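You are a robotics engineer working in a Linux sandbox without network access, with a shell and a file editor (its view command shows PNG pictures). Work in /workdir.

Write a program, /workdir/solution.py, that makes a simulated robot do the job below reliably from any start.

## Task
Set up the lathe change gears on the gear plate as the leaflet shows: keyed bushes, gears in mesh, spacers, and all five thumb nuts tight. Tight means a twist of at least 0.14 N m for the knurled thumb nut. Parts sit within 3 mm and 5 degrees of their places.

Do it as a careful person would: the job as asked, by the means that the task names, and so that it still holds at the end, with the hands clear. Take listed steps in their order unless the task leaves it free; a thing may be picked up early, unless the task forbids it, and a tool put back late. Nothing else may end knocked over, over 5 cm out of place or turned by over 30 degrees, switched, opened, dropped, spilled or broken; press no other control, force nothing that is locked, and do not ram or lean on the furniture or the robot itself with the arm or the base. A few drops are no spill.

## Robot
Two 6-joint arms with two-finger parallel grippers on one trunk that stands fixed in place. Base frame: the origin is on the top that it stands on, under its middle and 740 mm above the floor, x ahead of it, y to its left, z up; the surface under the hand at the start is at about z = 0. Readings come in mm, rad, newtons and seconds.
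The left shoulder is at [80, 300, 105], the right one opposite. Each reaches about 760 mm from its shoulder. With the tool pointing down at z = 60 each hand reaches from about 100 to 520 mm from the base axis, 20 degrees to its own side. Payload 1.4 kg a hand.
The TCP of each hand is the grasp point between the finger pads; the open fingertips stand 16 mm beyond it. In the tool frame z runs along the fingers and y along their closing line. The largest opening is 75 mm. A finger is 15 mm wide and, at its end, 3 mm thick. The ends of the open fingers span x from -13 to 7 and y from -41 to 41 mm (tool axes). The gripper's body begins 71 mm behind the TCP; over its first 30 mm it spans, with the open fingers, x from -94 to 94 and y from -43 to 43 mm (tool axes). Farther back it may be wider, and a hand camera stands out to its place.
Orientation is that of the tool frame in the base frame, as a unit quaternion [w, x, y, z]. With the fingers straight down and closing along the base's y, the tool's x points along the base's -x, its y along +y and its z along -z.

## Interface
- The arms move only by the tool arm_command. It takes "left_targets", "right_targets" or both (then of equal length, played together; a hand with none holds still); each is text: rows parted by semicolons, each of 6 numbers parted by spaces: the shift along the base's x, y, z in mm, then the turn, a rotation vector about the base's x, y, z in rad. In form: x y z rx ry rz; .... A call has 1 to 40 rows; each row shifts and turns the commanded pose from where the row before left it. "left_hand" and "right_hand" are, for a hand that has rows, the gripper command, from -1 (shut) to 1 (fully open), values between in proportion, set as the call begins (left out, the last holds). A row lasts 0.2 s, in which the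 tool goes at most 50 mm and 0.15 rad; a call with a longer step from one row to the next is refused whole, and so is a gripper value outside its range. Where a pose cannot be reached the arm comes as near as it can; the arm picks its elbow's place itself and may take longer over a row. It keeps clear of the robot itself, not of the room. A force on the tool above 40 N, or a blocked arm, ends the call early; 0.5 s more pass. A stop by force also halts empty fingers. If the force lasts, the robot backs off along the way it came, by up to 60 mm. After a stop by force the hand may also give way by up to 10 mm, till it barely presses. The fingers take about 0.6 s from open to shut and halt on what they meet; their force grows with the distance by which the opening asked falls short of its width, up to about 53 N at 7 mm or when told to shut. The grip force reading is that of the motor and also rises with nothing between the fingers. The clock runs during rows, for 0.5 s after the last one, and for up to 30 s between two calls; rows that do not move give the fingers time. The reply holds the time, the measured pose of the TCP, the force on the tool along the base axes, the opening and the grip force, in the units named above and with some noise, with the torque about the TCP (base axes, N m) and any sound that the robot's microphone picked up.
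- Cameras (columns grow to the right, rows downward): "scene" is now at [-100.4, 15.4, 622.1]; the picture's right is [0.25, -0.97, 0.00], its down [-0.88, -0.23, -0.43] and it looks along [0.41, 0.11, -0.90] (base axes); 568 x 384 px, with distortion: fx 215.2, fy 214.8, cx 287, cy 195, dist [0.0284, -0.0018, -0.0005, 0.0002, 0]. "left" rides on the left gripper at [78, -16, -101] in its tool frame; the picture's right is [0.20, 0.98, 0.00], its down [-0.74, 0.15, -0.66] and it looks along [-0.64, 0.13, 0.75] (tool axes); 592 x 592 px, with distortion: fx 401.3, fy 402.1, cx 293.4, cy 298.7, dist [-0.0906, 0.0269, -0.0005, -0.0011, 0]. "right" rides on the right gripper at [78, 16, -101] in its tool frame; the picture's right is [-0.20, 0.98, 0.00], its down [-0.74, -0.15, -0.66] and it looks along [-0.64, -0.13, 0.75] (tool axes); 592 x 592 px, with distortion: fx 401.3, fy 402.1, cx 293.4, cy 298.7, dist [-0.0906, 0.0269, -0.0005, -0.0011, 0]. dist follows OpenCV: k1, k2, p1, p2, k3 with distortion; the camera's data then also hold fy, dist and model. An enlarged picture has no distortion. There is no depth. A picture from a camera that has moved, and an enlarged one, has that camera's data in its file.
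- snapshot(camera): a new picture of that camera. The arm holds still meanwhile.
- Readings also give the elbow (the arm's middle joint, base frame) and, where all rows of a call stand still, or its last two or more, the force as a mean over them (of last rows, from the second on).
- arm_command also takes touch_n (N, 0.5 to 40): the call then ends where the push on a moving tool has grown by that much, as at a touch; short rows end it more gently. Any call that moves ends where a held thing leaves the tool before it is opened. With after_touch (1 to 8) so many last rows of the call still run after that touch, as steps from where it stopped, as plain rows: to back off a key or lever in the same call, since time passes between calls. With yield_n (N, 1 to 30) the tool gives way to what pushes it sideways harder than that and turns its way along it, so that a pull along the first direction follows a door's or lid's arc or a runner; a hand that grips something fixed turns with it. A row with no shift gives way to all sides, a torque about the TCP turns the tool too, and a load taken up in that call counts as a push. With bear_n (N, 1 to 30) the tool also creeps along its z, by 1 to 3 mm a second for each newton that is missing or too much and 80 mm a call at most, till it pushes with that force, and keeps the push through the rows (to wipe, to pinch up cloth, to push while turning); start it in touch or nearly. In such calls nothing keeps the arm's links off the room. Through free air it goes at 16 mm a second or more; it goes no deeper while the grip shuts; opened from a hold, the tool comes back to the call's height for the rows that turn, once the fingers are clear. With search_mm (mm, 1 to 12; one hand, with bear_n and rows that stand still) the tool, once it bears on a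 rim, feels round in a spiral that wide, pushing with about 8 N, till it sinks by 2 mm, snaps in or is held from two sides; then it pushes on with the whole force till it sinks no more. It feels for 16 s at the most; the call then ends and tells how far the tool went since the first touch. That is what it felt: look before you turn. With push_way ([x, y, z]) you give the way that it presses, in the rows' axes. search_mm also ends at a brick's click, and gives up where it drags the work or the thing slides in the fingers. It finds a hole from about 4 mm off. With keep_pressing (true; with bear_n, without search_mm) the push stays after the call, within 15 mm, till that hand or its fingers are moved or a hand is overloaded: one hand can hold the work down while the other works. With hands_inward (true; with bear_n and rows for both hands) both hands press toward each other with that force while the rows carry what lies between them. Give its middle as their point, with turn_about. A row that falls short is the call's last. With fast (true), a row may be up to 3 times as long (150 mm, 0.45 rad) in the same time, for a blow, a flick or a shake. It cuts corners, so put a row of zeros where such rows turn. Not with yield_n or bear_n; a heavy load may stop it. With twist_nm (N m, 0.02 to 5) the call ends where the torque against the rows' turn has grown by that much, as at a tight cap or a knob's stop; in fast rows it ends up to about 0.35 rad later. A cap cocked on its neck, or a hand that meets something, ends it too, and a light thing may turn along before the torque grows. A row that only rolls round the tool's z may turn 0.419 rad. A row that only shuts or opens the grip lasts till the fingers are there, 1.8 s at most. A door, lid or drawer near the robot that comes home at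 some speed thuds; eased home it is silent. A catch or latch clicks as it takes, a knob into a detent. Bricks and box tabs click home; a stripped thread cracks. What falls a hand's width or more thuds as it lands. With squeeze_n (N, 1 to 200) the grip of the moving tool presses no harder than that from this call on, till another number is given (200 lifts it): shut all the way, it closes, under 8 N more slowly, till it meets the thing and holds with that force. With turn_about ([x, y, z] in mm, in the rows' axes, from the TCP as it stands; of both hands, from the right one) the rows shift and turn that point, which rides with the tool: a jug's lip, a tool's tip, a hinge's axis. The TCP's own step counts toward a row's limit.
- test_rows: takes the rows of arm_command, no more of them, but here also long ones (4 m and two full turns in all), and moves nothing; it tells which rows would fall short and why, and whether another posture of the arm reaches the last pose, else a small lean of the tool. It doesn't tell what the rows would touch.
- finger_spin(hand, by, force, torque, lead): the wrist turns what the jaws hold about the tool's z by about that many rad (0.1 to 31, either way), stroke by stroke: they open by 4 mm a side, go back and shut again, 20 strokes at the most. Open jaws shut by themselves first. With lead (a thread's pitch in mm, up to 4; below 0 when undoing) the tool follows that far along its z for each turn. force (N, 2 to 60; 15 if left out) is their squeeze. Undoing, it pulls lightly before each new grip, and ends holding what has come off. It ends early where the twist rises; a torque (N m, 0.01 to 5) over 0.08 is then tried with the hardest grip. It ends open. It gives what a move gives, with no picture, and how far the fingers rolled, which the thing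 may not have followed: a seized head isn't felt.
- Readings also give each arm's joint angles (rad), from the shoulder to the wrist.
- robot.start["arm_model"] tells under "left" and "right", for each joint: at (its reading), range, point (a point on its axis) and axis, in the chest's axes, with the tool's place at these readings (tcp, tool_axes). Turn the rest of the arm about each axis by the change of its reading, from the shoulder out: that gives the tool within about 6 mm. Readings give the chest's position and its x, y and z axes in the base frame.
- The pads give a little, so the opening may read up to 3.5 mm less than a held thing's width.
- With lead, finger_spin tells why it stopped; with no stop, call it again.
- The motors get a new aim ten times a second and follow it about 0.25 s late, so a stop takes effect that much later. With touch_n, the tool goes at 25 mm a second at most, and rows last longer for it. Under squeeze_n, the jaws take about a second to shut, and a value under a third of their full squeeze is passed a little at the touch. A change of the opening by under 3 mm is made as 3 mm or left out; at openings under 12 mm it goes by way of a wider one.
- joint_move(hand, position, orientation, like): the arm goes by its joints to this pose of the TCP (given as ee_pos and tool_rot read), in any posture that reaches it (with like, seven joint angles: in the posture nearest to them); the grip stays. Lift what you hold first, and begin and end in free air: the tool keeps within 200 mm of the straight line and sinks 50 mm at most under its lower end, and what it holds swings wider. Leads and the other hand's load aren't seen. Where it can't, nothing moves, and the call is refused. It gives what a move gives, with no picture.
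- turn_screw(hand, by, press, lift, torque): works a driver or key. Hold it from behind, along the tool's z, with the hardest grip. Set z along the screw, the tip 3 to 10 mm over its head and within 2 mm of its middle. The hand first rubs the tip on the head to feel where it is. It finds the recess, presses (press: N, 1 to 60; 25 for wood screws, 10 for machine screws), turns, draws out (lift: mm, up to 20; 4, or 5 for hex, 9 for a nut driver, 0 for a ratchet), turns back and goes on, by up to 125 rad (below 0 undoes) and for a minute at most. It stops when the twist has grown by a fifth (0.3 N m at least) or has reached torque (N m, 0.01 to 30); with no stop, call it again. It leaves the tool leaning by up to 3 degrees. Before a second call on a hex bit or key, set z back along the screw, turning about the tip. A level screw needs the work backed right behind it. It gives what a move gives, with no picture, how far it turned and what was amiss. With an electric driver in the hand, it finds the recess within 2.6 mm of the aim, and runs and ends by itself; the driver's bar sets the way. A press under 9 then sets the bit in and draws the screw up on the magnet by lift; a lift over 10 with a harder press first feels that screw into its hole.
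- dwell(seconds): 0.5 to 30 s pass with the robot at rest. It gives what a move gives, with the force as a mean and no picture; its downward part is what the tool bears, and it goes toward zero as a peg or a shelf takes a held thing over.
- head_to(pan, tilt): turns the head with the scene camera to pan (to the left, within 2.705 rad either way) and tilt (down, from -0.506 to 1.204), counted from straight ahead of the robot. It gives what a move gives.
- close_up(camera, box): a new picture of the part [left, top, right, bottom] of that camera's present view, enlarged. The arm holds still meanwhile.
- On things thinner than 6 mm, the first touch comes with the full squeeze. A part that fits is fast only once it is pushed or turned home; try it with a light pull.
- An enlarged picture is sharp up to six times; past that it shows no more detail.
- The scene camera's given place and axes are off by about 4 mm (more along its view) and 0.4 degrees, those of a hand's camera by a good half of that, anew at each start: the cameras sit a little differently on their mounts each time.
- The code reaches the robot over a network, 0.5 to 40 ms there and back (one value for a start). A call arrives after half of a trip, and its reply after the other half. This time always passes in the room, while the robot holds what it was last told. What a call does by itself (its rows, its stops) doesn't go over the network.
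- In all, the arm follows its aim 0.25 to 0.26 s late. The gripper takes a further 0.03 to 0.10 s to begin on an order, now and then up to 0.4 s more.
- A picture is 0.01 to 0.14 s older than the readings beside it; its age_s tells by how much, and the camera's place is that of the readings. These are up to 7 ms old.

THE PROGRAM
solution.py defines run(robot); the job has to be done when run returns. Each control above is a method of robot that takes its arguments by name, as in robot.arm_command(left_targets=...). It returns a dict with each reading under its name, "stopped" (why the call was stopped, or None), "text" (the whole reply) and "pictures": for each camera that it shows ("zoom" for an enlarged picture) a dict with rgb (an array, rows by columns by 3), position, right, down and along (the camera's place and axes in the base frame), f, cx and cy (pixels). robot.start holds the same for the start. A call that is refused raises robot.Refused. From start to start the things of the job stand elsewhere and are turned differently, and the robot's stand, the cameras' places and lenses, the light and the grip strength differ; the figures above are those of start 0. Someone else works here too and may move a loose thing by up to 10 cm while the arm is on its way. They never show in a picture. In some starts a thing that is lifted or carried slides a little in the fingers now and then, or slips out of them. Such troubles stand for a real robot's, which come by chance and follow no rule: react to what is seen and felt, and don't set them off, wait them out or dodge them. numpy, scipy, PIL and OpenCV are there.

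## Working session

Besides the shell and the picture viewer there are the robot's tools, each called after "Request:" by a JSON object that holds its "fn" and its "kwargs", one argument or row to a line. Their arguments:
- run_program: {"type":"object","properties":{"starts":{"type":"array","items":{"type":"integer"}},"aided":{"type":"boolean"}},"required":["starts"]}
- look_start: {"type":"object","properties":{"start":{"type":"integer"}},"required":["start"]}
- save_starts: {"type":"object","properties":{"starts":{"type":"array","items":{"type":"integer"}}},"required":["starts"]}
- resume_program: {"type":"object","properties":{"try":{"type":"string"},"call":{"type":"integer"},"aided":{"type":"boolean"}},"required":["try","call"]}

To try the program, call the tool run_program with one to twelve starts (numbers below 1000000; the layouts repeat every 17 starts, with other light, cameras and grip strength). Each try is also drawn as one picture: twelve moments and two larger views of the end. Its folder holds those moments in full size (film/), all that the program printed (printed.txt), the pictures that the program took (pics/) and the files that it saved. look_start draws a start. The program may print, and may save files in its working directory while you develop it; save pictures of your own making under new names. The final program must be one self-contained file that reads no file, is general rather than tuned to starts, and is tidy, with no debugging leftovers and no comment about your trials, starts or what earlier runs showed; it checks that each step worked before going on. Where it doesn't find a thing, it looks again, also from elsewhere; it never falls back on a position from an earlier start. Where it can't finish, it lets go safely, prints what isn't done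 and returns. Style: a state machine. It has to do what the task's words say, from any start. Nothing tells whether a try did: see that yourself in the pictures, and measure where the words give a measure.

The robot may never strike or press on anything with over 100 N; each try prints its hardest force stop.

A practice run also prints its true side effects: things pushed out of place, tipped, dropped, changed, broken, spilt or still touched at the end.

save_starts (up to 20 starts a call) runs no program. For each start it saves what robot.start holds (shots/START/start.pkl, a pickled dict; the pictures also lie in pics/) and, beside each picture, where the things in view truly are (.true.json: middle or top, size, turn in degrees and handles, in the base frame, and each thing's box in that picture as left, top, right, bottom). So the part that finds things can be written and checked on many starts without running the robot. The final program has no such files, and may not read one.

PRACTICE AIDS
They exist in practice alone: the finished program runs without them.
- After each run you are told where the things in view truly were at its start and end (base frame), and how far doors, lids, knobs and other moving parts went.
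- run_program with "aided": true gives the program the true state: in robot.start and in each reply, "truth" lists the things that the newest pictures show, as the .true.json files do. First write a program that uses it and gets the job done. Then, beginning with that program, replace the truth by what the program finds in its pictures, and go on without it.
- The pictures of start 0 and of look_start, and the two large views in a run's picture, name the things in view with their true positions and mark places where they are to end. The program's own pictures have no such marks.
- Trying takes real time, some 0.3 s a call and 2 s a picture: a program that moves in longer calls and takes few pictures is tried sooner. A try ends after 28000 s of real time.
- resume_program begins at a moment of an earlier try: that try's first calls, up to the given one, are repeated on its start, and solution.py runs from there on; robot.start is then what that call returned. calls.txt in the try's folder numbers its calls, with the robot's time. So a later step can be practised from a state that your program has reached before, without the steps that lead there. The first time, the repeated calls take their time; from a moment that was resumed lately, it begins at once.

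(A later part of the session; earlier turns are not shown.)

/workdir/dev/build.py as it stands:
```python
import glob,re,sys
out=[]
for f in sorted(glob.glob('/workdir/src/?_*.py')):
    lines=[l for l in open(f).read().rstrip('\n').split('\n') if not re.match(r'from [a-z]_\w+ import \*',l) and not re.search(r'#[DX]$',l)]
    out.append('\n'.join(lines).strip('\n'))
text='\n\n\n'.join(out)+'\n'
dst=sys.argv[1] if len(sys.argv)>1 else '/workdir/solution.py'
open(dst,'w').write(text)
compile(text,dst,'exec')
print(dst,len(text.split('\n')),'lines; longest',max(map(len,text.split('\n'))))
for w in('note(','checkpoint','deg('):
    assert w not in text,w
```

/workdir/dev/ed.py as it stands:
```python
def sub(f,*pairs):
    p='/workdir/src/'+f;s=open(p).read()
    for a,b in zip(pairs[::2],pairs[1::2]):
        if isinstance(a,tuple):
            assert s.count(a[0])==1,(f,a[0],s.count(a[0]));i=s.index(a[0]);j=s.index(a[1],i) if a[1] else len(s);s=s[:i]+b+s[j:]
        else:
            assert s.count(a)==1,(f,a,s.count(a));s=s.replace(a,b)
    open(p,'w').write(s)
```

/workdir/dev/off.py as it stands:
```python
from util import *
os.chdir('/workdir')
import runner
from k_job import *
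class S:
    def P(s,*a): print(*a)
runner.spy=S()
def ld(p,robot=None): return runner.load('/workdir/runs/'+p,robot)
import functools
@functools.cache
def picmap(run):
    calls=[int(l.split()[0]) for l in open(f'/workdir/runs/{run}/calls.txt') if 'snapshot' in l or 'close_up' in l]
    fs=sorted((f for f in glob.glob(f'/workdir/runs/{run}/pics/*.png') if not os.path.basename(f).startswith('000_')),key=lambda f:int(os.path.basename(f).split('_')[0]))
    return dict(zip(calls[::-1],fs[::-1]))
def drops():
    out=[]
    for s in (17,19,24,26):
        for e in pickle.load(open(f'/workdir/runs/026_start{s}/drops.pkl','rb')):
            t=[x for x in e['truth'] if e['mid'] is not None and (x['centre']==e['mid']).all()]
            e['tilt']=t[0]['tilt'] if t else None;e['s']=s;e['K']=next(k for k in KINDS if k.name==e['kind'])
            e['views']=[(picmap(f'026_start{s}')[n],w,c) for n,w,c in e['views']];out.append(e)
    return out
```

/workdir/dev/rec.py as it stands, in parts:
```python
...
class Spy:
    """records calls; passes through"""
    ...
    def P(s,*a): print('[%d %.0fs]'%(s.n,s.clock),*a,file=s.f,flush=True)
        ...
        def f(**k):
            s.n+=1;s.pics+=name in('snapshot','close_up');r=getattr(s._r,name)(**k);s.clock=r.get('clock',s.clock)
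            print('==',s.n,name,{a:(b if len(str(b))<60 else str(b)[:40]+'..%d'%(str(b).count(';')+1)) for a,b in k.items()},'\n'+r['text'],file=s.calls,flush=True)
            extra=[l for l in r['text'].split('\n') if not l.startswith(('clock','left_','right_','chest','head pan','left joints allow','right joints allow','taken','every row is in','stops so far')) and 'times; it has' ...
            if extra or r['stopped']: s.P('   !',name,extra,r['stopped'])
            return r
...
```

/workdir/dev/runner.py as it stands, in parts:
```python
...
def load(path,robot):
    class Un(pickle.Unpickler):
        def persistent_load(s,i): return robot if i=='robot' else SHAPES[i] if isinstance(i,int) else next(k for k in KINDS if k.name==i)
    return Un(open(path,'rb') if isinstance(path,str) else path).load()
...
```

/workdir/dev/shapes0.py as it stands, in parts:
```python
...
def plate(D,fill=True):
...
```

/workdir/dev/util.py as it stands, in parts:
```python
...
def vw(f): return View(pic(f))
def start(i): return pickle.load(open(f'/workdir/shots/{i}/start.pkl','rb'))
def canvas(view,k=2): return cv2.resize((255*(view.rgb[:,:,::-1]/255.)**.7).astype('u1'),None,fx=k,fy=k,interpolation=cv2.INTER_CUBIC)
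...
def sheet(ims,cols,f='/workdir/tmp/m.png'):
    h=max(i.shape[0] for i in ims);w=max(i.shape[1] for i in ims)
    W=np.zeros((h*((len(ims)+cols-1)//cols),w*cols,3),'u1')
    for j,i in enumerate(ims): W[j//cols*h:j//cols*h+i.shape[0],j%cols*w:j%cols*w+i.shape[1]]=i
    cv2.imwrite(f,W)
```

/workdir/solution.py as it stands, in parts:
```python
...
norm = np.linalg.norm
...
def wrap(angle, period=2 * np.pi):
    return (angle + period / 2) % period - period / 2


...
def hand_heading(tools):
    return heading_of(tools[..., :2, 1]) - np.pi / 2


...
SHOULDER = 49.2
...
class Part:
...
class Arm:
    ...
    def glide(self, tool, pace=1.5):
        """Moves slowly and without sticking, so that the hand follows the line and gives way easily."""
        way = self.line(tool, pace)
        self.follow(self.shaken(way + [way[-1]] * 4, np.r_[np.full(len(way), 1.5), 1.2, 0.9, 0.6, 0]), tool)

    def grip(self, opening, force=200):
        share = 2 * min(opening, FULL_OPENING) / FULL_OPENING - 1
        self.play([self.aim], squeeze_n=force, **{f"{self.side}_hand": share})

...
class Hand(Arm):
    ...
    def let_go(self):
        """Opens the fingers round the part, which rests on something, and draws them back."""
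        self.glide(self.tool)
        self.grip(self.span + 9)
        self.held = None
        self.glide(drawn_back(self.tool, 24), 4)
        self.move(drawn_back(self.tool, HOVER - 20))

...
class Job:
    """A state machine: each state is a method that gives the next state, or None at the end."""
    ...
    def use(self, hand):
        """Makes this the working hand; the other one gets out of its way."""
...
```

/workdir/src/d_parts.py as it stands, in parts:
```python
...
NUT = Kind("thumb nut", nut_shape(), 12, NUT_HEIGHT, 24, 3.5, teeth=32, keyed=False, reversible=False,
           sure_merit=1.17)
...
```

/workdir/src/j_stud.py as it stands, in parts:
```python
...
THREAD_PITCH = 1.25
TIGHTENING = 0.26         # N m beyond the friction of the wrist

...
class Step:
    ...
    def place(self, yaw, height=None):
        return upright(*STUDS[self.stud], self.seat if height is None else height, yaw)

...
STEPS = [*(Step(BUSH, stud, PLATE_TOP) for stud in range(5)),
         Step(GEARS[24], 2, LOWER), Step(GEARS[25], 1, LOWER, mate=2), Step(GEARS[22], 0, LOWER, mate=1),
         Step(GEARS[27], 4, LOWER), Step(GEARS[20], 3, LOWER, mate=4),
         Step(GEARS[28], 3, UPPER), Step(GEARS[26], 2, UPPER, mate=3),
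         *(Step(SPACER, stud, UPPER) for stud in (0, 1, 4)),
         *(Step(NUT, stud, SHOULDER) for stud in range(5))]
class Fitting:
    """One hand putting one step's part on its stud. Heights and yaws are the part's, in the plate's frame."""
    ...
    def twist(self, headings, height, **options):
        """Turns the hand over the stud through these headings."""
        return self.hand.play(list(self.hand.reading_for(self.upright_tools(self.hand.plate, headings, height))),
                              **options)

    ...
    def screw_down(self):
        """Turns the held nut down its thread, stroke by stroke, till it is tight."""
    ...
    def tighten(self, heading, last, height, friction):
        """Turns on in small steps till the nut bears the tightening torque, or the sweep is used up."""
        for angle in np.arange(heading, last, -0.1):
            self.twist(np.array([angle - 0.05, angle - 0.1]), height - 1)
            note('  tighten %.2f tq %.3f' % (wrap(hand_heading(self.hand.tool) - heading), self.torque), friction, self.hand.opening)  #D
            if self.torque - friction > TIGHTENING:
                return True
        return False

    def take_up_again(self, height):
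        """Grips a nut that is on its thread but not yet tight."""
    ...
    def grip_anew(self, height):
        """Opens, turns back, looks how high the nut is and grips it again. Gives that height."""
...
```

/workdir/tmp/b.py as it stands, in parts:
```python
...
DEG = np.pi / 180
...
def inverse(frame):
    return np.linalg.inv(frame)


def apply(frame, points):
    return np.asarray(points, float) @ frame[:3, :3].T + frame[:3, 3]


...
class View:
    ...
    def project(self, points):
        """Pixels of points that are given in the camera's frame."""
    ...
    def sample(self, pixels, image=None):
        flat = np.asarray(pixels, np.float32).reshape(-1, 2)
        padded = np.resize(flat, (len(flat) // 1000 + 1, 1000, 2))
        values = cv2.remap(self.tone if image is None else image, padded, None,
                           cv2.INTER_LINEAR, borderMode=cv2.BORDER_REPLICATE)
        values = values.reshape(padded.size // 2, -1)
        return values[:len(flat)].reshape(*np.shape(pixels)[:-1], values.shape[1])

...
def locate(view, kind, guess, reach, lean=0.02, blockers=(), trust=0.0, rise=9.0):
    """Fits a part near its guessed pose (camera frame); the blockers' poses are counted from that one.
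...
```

```bash
cd /workdir/dev; cat rec.py; cat > e_.py <<'E'
from ed import sub
sub('j_stud.py','TIGHTENING = 0.26 ','TIGHTENING = 0.38 ','''        for angle in np.arange(heading, last, -0.1):
            self.twist(np.array([angle - 0.05, angle - 0.1]), height - 1)
''','''        for angle in np.arange(heading, last, -0.05):
            self.twist(angle - np.array([0.025, 0.05]), height - 1)
''')
E
python e_.py; cat > stub_tq.py <<'E'
import sys; sys.path[:0]=['/workdir/dev']
import runner,pickle
from runner import *
def run(robot):
    spy=runner.spy=Spy(robot);runner.t0=time.time()
    fake=dict(pickle.load(open('/workdir/shots/9/start.pkl','rb')));fake.update(robot.dwell(seconds=.5))
    fake['pictures']={c:robot.snapshot(camera=c)['pictures'][c] for c in('scene','left','right')}
    spy.start=fake
    job=Job(spy);b=job.bench;b.plate,b.leaflet,_=pickle.load(open('/workdir/tmp/layouts9.pkl','rb'))
    for s in STEPS: b.stacks[s.stud].append(Part(s.kind,s.place(0)))
    hand=job.hands[0];job.use(hand)
    def yaw(step):
        p=(b.plate@step.place(0))[:2,3]
        return [t['yaw'] for t in robot.snapshot(camera='left')['truth'] if 'nut' in t['name'] and norm(t['centre'][:2]-p)<8]
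    for step in (STEPS[19],STEPS[17],STEPS[16]):
        nut=b.stacks[step.stud].pop();f=Fitting(hand,step);f.headings=f.headings[14:]
        f.take_up_again(SHOULDER);h0=hand_heading(hand.tool);a=f.headings[0];y0=yaw(step)
        def go(d,n,lim,look=0):
            nonlocal a;o=[]
            for k in range(n):
                a+=d;f.twist(np.array([a]),SHOULDER-1);o.append('%.2f:%.2f'%(wrap(hand_heading(hand.tool)-h0),f.torque)+(str(yaw(step)) if look else ''))
                if f.torque>lim: break
            spy.P('TQ',step,d,' '.join(o),yaw(step))
        spy.P('TQ start',y0)
        go(-.025,30,.55,1);go(.04,32,9);go(-.04,45,.55);go(.2,6,9)
        hand.glide(hand.tool);f.grip_anew(SHOULDER);f.screw_down();spy.P('TQ new rule',yaw(step))
        hand.let_go();hand.grip(75);spy.P('TQ released',yaw(step));b.stacks[step.stud].append(nut)
E
cat > t_.py <<'E'
from off import *
L=pickle.load(open('tmp/layouts.pkl','rb'))[9];pickle.dump((L[0],L[1],None),open('tmp/layouts9.pkl','wb'));print(L[0])
E
python t_.py; cp stub_tq.py ../solution.py; tail -3 ../runs/036_start689/calls.txt
```

```text
import pickle,time,numpy as np
np.set_printoptions(precision=2,suppress=True,linewidth=200)
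class Spy:
    """records calls; passes through"""
    def __init__(s,robot):
        s._r=robot;s.start=robot.start;s.Refused=robot.Refused;s.n=0;s.pics=0;s.f=open('log.txt','w');s.calls=open('replies.txt','w');s.clock=0
    def P(s,*a): print('[%d %.0fs]'%(s.n,s.clock),*a,file=s.f,flush=True)
    def __getattr__(s,name):
        def f(**k):
            s.n+=1;s.pics+=name in('snapshot','close_up');r=getattr(s._r,name)(**k);s.clock=r.get('clock',s.clock)
            print('==',s.n,name,{a:(b if len(str(b))<60 else str(b)[:40]+'..%d'%(str(b).count(';')+1)) for a,b in k.items()},'\n'+r['text'],file=s.calls,flush=True)
            extra=[l for l in r['text'].split('\n') if not l.startswith(('clock','left_','right_','chest','head pan','left joints allow','right joints allow','taken','every row is in','stops so far')) and 'times; it has' not in l]
            if extra or r['stopped']: s.P('   !',name,extra,r['stopped'])
            return r
        return f
[[ -0.7    0.71  -0.   324.78]
 [ -0.71  -0.7   -0.   188.07]
 [ -0.     0.     1.     0.03]
 [  0.     0.     0.     1.  ]]
1466 2716.8 s arm_command
1467 2717.9 s head_to
1468 2718.0 s snapshot
```

Request:
{"fn": "resume_program", "kwargs": {
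  "try": "036_start689",
  "call": 1468,
  "aided": true
}}

```text
start 689: the program crashed; ended at 2822 s after 127 calls; force stops 0; side effects: none; picture: runs/037_start689/film.png
truly, at the start (base frame, mm): keyed bush middle [187.0, -43.0, 14.0], turned -92.0 degrees; change gear middle [357.0, 468.0, 6.0], turned -109.0 degrees; gear spacer middle [373.0, 72.0, 6.0], turned 146.0 degrees; keyed bush middle [-105.0, 31.0, 14.0], turned -66.0 degrees; change gear middle [634.0, 200.0, 6.0], turned -172.0 degrees; gear spacer middle [307.0, 318.0, 6.0], turned 128.0 degrees; keyed bush middle [152.0, 4.0, 14.0], turned -57.0 degrees; change gear middle [466.0, 126.0, 6.0], turned 43.0 degrees; change gear middle [509.0, 254.0, 6.0], turned 146.0 degrees; keyed bush middle [267.0, -137.0, 14.0], turned -173.0 degrees; change gear middle [614.0, 608.0, 6.0], turned -53.0 degrees; change gear middle [702.0, 384.0, 6.0], turned -29.0 degrees; keyed bush middle [56.0, -161.0, 14.0], turned 43.0 degrees; change gear middle [393.0, 385.0, 6.0], turned 156.0 degrees; gear spacer middle [69.0, 125.0, 6.0], turned 113.0 degrees; knurled thumb nut middle [436.0, 64.0, 8.0], turned 171.0 degrees
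truly, at the end (base frame, mm): change gear middle [385.0, 252.0, 32.0], turned 95.0 degrees; gear spacer middle [256.0, 126.0, 43.0], turned -121.0 degrees; keyed bush middle [256.0, 126.0, 36.0], turned -121.0 degrees; change gear middle [369.0, 208.0, 32.0], turned 112.0 degrees; gear spacer middle [369.0, 207.0, 43.0], turned 112.0 degrees; change gear middle [323.0, 191.0, 43.0], turned 28.0 degrees; change gear middle [300.0, 142.0, 32.0], turned -124.0 degrees; change gear middle [300.0, 142.0, 43.0], turned -125.0 degrees; change gear middle [256.0, 126.0, 32.0], turned -121.0 degrees; gear spacer middle [385.0, 252.0, 43.0], turned 94.0 degrees; knurled thumb nut middle [300.0, 142.0, 57.0], turned 159.0 degrees; knurled thumb nut middle [256.0, 126.0, 57.0], turned 144.0 degrees; knurled thumb nut middle [323.0, 191.0, 57.0], turned 150.0 degrees; knurled thumb nut middle [369.0, 208.0, 57.0], turned 29.0 degrees; gear train leaflet middle [511.0, -91.0, 133.0], turned -134.0 degrees
Traceback (most recent call last):
  File "solution.py", line 26, in run
    hand.glide(hand.tool);f.grip_anew(SHOULDER);f.screw_down();spy.P('TQ new rule',yaw(step))
                          ~~~~~~~~~~~^^^^^^^^^^
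  File "/workdir/runs/037_start689/src/j_stud.py", line 235, in grip_anew
    raise Setback(f"the hand didn't turn back: {stop}")
g_arm.Setback: the hand didn't turn back: out of reach
```

```bash
cd /workdir; grep "TQ" runs/037_start689/log.txt | sed 's/\.0\]/]/g'
```

```text
[21 2757s] TQ start [83]
[33 2767s] TQ thumb nut on stud 5 -0.025 -0.01:0.15[83] -0.01:0.21[83] -0.03:0.30[83] -0.06:0.26[83] -0.09:0.24[83] -0.12:0.24[83] -0.14:0.22[83] -0.16:0.27[83] -0.18:0.31[83] -0.20:0.41[83] -0.20:0.54[83] -0.21:0.68[83] [83]
[65 2790s] TQ thumb nut on stud 5 0.04 -0.21:0.39 -0.20:0.13 -0.20:-0.14 -0.18:-0.24 -0.14:-0.30 -0.11:-0.28 -0.06:-0.34 -0.03:-0.27 0.02:-0.26 0.06:-0.24 0.10:-0.22 0.15:-0.20 0.19:-0.16 0.23:-0.20 0.27:-0.14 0.32:-0.09 0.36:-0.08 0.40:-0.12 0.44:-0.09 0.48:-0.12 0.52:-0.12 0.56:-0.09 0.60:-0.09 0.65:-0.10 0.68:-0.05 0.72:-0.05 0.76:-0.11 0.80:-0.08 0.84:-0.12 0.88:-0.14 0.92:-0.09 0.96:-0.12 [149]
[97 2814s] TQ thumb nut on stud 5 -0.04 0.95:0.10 0.92:0.12 0.89:0.09 0.84:0.06 0.79:0.11 0.76:0.08 0.71:0.11 0.68:0.10 0.64:0.04 0.60:0.09 0.56:0.10 0.51:0.09 0.48:0.09 0.44:0.10 0.40:0.11 0.36:0.08 0.32:0.07 0.27:0.12 0.24:0.11 0.20:0.14 0.17:0.22 0.13:0.18 0.09:0.19 0.05:0.21 0.02:0.26 -0.02:0.31 -0.06:0.36 -0.10:0.37 -0.14:0.31 -0.18:0.30 -0.20:0.55 -0.21:0.71 [83]
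[103 2819s] TQ thumb nut on stud 5 0.2 -0.13:-0.27 0.06:-0.24 0.27:-0.15 0.48:-0.13 0.68:-0.11 0.88:-0.12 [144]
```

```bash
cd /workdir/dev; grep -n "^NUT\b\|^NUT =" -A1 ../src/d_parts.py; cat > t_.py <<'E'
from off import *
fs=sorted(glob.glob('runs/037_start689/pics/*_left.png'),key=lambda f:int(os.path.basename(f).split('_')[0]))[-17:]
ims=[]
for f in fs:
    v=vw(f);g=v.rgb.astype(float).mean(-1)
    if not ims:
        P=pickle.load(open('tmp/layouts9.pkl','rb'))[0]
        fit=locate(v,NUT,inverse(v.pose)@P@STEPS[19].place(0),20,.1);fr=fit.pose;print(fit.merit)
    a=np.linspace(0,2*np.pi,720,endpoint=False);u=v.project(apply(fr,np.c_[11.8*np.cos(a),11.8*np.sin(a),15+0*a]))
    t=v.sample(u).mean(-1);z=(t*np.exp(-1j*NUT.teeth*a)).mean();print(os.path.basename(f),'%.1f %.1f deg'%(abs(z),np.angle(z)/NUT.teeth/DEG))
    c=u.mean(0).astype(int);ims.append(canvas(v,3)[3*(c[1]-55):3*(c[1]+55),3*(c[0]-55):3*(c[0]+55)])
sheet([ims[k] for k in (0,3,4,5,6,8,10,12,14,15)],5)
E
python t_.py
```

```text
177:NUT = Kind("thumb nut", nut_shape(), 12, NUT_HEIGHT, 24, 3.5, teeth=32, keyed=False, reversible=False,
178-           sure_merit=1.17)
1.1991633362726333
1569_left.png 0.7 -0.8 deg
1571_left.png 0.6 -1.2 deg
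1573_left.png 0.6 -1.7 deg
1575_left.png 1.2 -4.1 deg
1577_left.png 1.6 4.1 deg
1579_left.png 1.8 1.5 deg
1581_left.png 1.3 -0.6 deg
1583_left.png 1.2 -1.2 deg
1585_left.png 1.6 -1.7 deg
1587_left.png 1.3 -2.3 deg
1589_left.png 1.2 -3.1 deg
1591_left.png 1.0 -3.6 deg
1593_left.png 0.7 -4.6 deg
1594_left.png 0.9 -4.2 deg
1627_left.png 0.9 -1.4 deg
1660_left.png 0.3 -4.5 deg
1667_left.png 0.7 -0.8 deg
```

View /workdir/tmp/m.png

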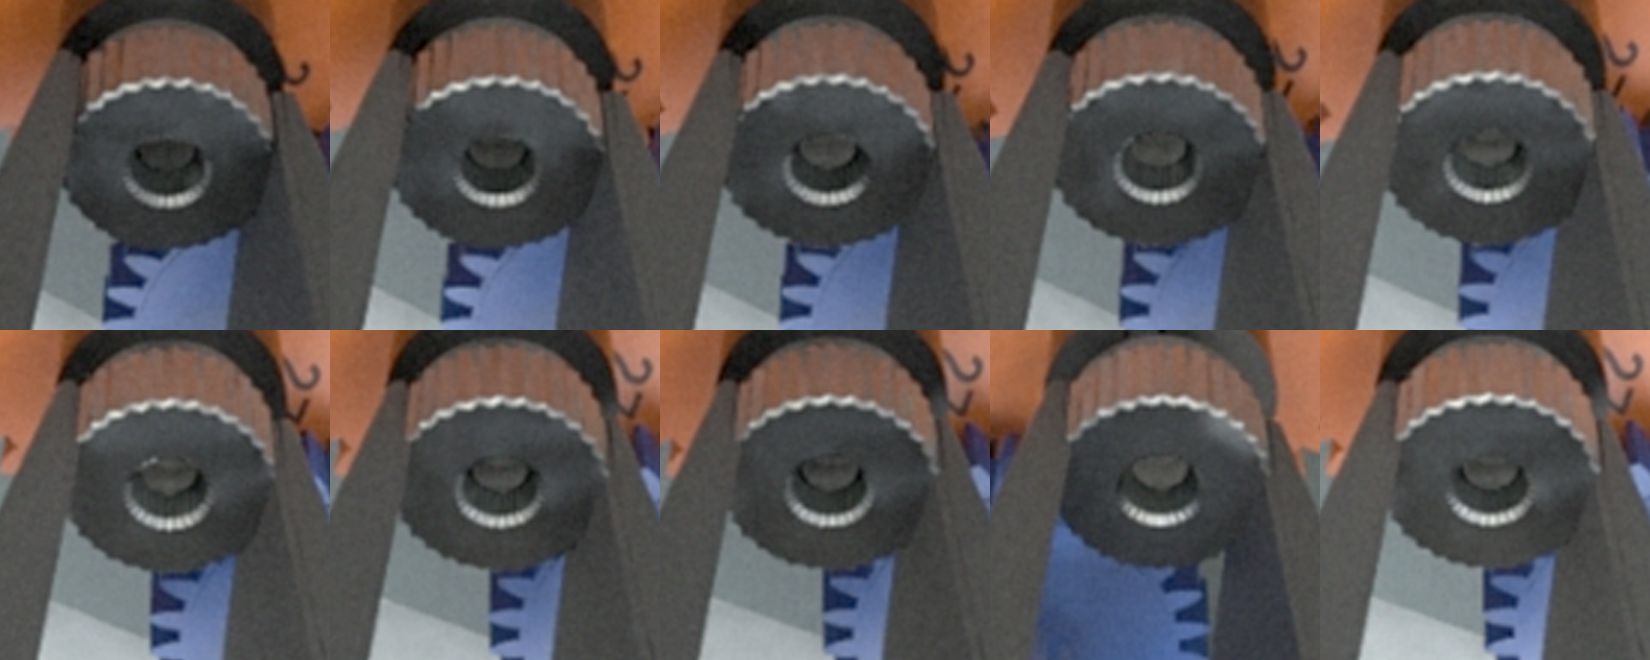

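```bash
cd /workdir/dev; cat > t_.py <<'E'
from off import *
fs=sorted(glob.glob('runs/037_start689/pics/*_left.png'),key=lambda f:int(os.path.basename(f).split('_')[0]))[-17:]
P=pickle.load(open('tmp/layouts9.pkl','rb'))[0];v=vw(fs[0])
fr=locate(v,NUT,inverse(v.pose)@P@STEPS[19].place(0),20,.1).pose;c=v.project(apply(fr,(0,0,15)))
ims=[]
for f in fs:
    v=vw(f);g=v.rgb.astype('f4').mean(-1);x0,y0=c.astype(int)
    w=np.maximum(g[y0:y0+18,x0-18:x0+22]-np.median(g[y0:y0+18,x0-18:x0+22])-25,0);cy,cx=ndimage.center_of_mass(w);cx+=x0-18;cy+=y0
    M=np.array([[1/8,0,cx-40],[0,1/8,cy-45]]);im=cv2.warpAffine(v.rgb[:,:,::-1].copy(),M,(640,110),flags=cv2.WARP_INVERSE_MAP|cv2.INTER_CUBIC)
    im=(255*(im/255.)**.6).astype('u1');im[:,320]=(0,0,255);cv2.putText(im,'%s %.1f'%(os.path.basename(f)[:4],cx),(2,14),0,.5,(0,255,255),1);ims.append(im)
sheet([ims[k] for j in range(7) for k in (j,j+7)]+[ims[14],ims[15]],2)
E
python t_.py; grep -A22 "^== 2[2-9] \|^== 3[0-3] " ../runs/037_start689/replies.txt | grep "left_grip_w\|left_grasp\|left_wrist\|left_moment\|left_ee" | paste - - - - - | sed 's/left_//g' | head -13
```

```text
ee_pos: [253.7, 116.7, 69.6]	wrist_force: [-2.5, 1.4, 0.2]	moment: [0.1, -0.07, 0.15]	grip_width: 22.3	grasp_force: 53.3
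ee_pos: [253.5, 116.6, 69.7]	wrist_force: [-1.7, 1.2, 0.5]	moment: [0.09, -0.01, 0.21]	grip_width: 22.3	grasp_force: 53.0
ee_pos: [253.7, 116.6, 69.6]	wrist_force: [-1.8, 0.3, -0.3]	moment: [0.2, -0.03, 0.3]	grip_width: 22.0	grasp_force: 53.2
ee_pos: [253.7, 116.7, 69.6]	wrist_force: [-3.0, 3.5, -0.1]	moment: [-0.17, 0.1, 0.26]	grip_width: 22.0	grasp_force: 52.9
ee_pos: [254.0, 116.7, 69.6]	wrist_force: [-2.5, 0.8, -0.2]	moment: [0.03, 0.14, 0.24]	grip_width: 21.7	grasp_force: 53.0
ee_pos: [254.0, 116.4, 69.6]	wrist_force: [-2.8, 2.1, -0.3]	moment: [0.05, 0.0, 0.24]	grip_width: 21.4	grasp_force: 53.2
ee_pos: [253.9, 116.3, 69.6]	wrist_force: [-1.8, 1.8, -0.1]	moment: [0.1, -0.05, 0.22]	grip_width: 21.4	grasp_force: 53.1
ee_pos: [253.9, 116.4, 69.7]	wrist_force: [-0.4, 1.0, 0.3]	moment: [0.23, 0.07, 0.27]	grip_width: 21.4	grasp_force: 53.1
ee_pos: [254.1, 116.2, 69.7]	wrist_force: [-2.1, -0.3, -0.6]	moment: [0.17, 0.02, 0.31]	grip_width: 21.1	grasp_force: 53.1
ee_pos: [254.1, 116.2, 69.6]	wrist_force: [-2.5, 1.7, 0.0]	moment: [-0.05, 0.03, 0.41]	grip_width: 21.1	grasp_force: 53.7
ee_pos: [254.2, 116.0, 69.7]	wrist_force: [-0.7, 0.8, -0.3]	moment: [0.11, 0.07, 0.54]	grip_width: 21.1	grasp_force: 52.8
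ee_pos: [254.3, 115.8, 69.7]	wrist_force: [-0.7, -0.9, -0.2]	moment: [0.18, 0.03, 0.68]	grip_width: 21.1	grasp_force: 52.3
```

View /workdir/tmp/m.png

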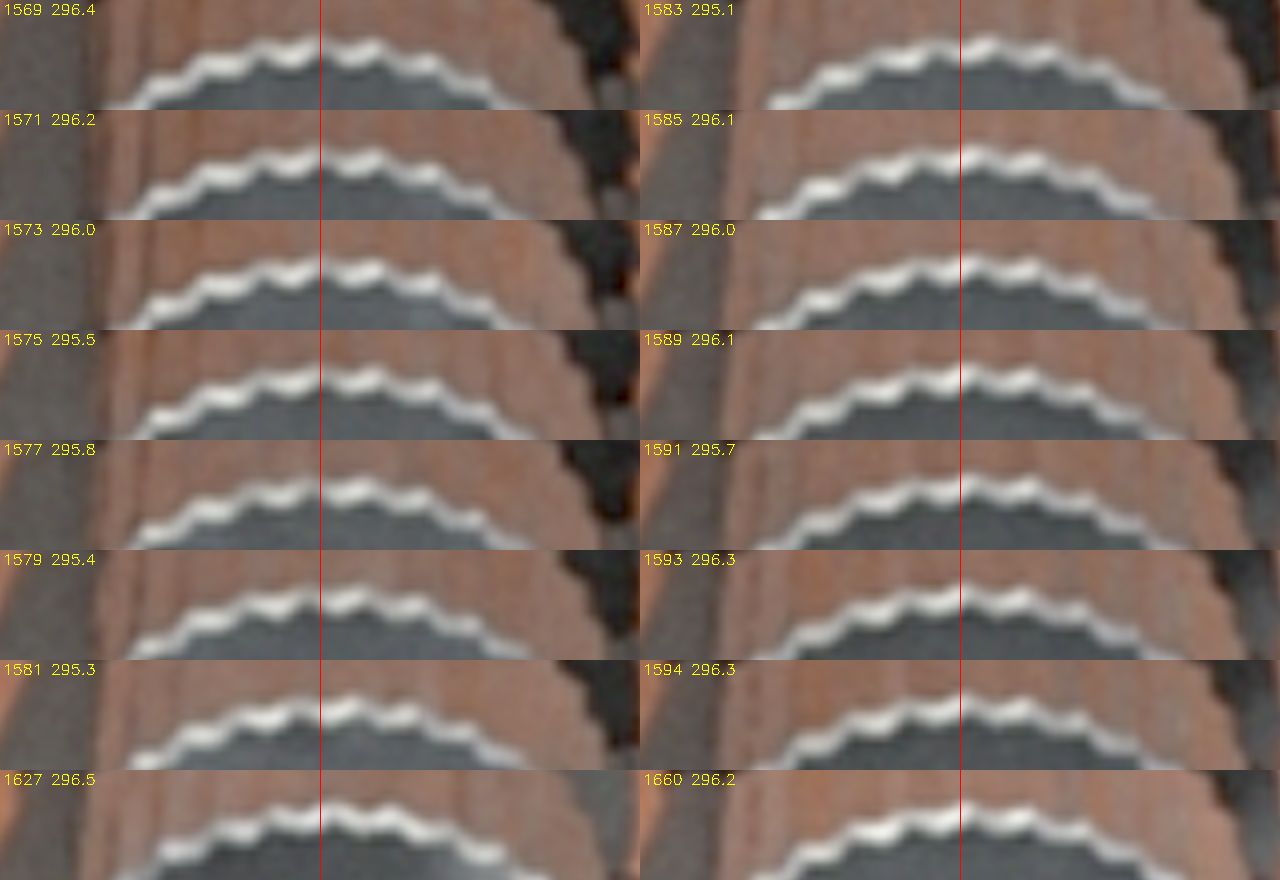

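```bash
cd /workdir; sed -i 's/^TIGHTENING = 0.38 /TIGHTENING = 0.35 /' src/j_stud.py; python dev/build.py; awk 'length>118' solution.py; python dev/lint.py solution.py; diff tmp/solution_v3.py solution.py; cp solution.py tmp/solution_v4.py; python -c "import solution; print(solution.run)"; rm -rf __pycache__; ls runs | tail -3
```

```text
/workdir/solution.py 2476 lines; longest 118
1806c1806
< TIGHTENING = 0.26         # N m beyond the friction of the wrist
---
> TIGHTENING = 0.35         # N m beyond the friction of the wrist
2004,2005c2004,2005
<         for angle in np.arange(heading, last, -0.1):
<             self.twist(np.array([angle - 0.05, angle - 0.1]), height - 1)
---
>         for angle in np.arange(heading, last, -0.05):
>             self.twist(angle - np.array([0.025, 0.05]), height - 1)
<function run at 0x7f6fceb39440>
036_start690
036_start696
037_start689
```

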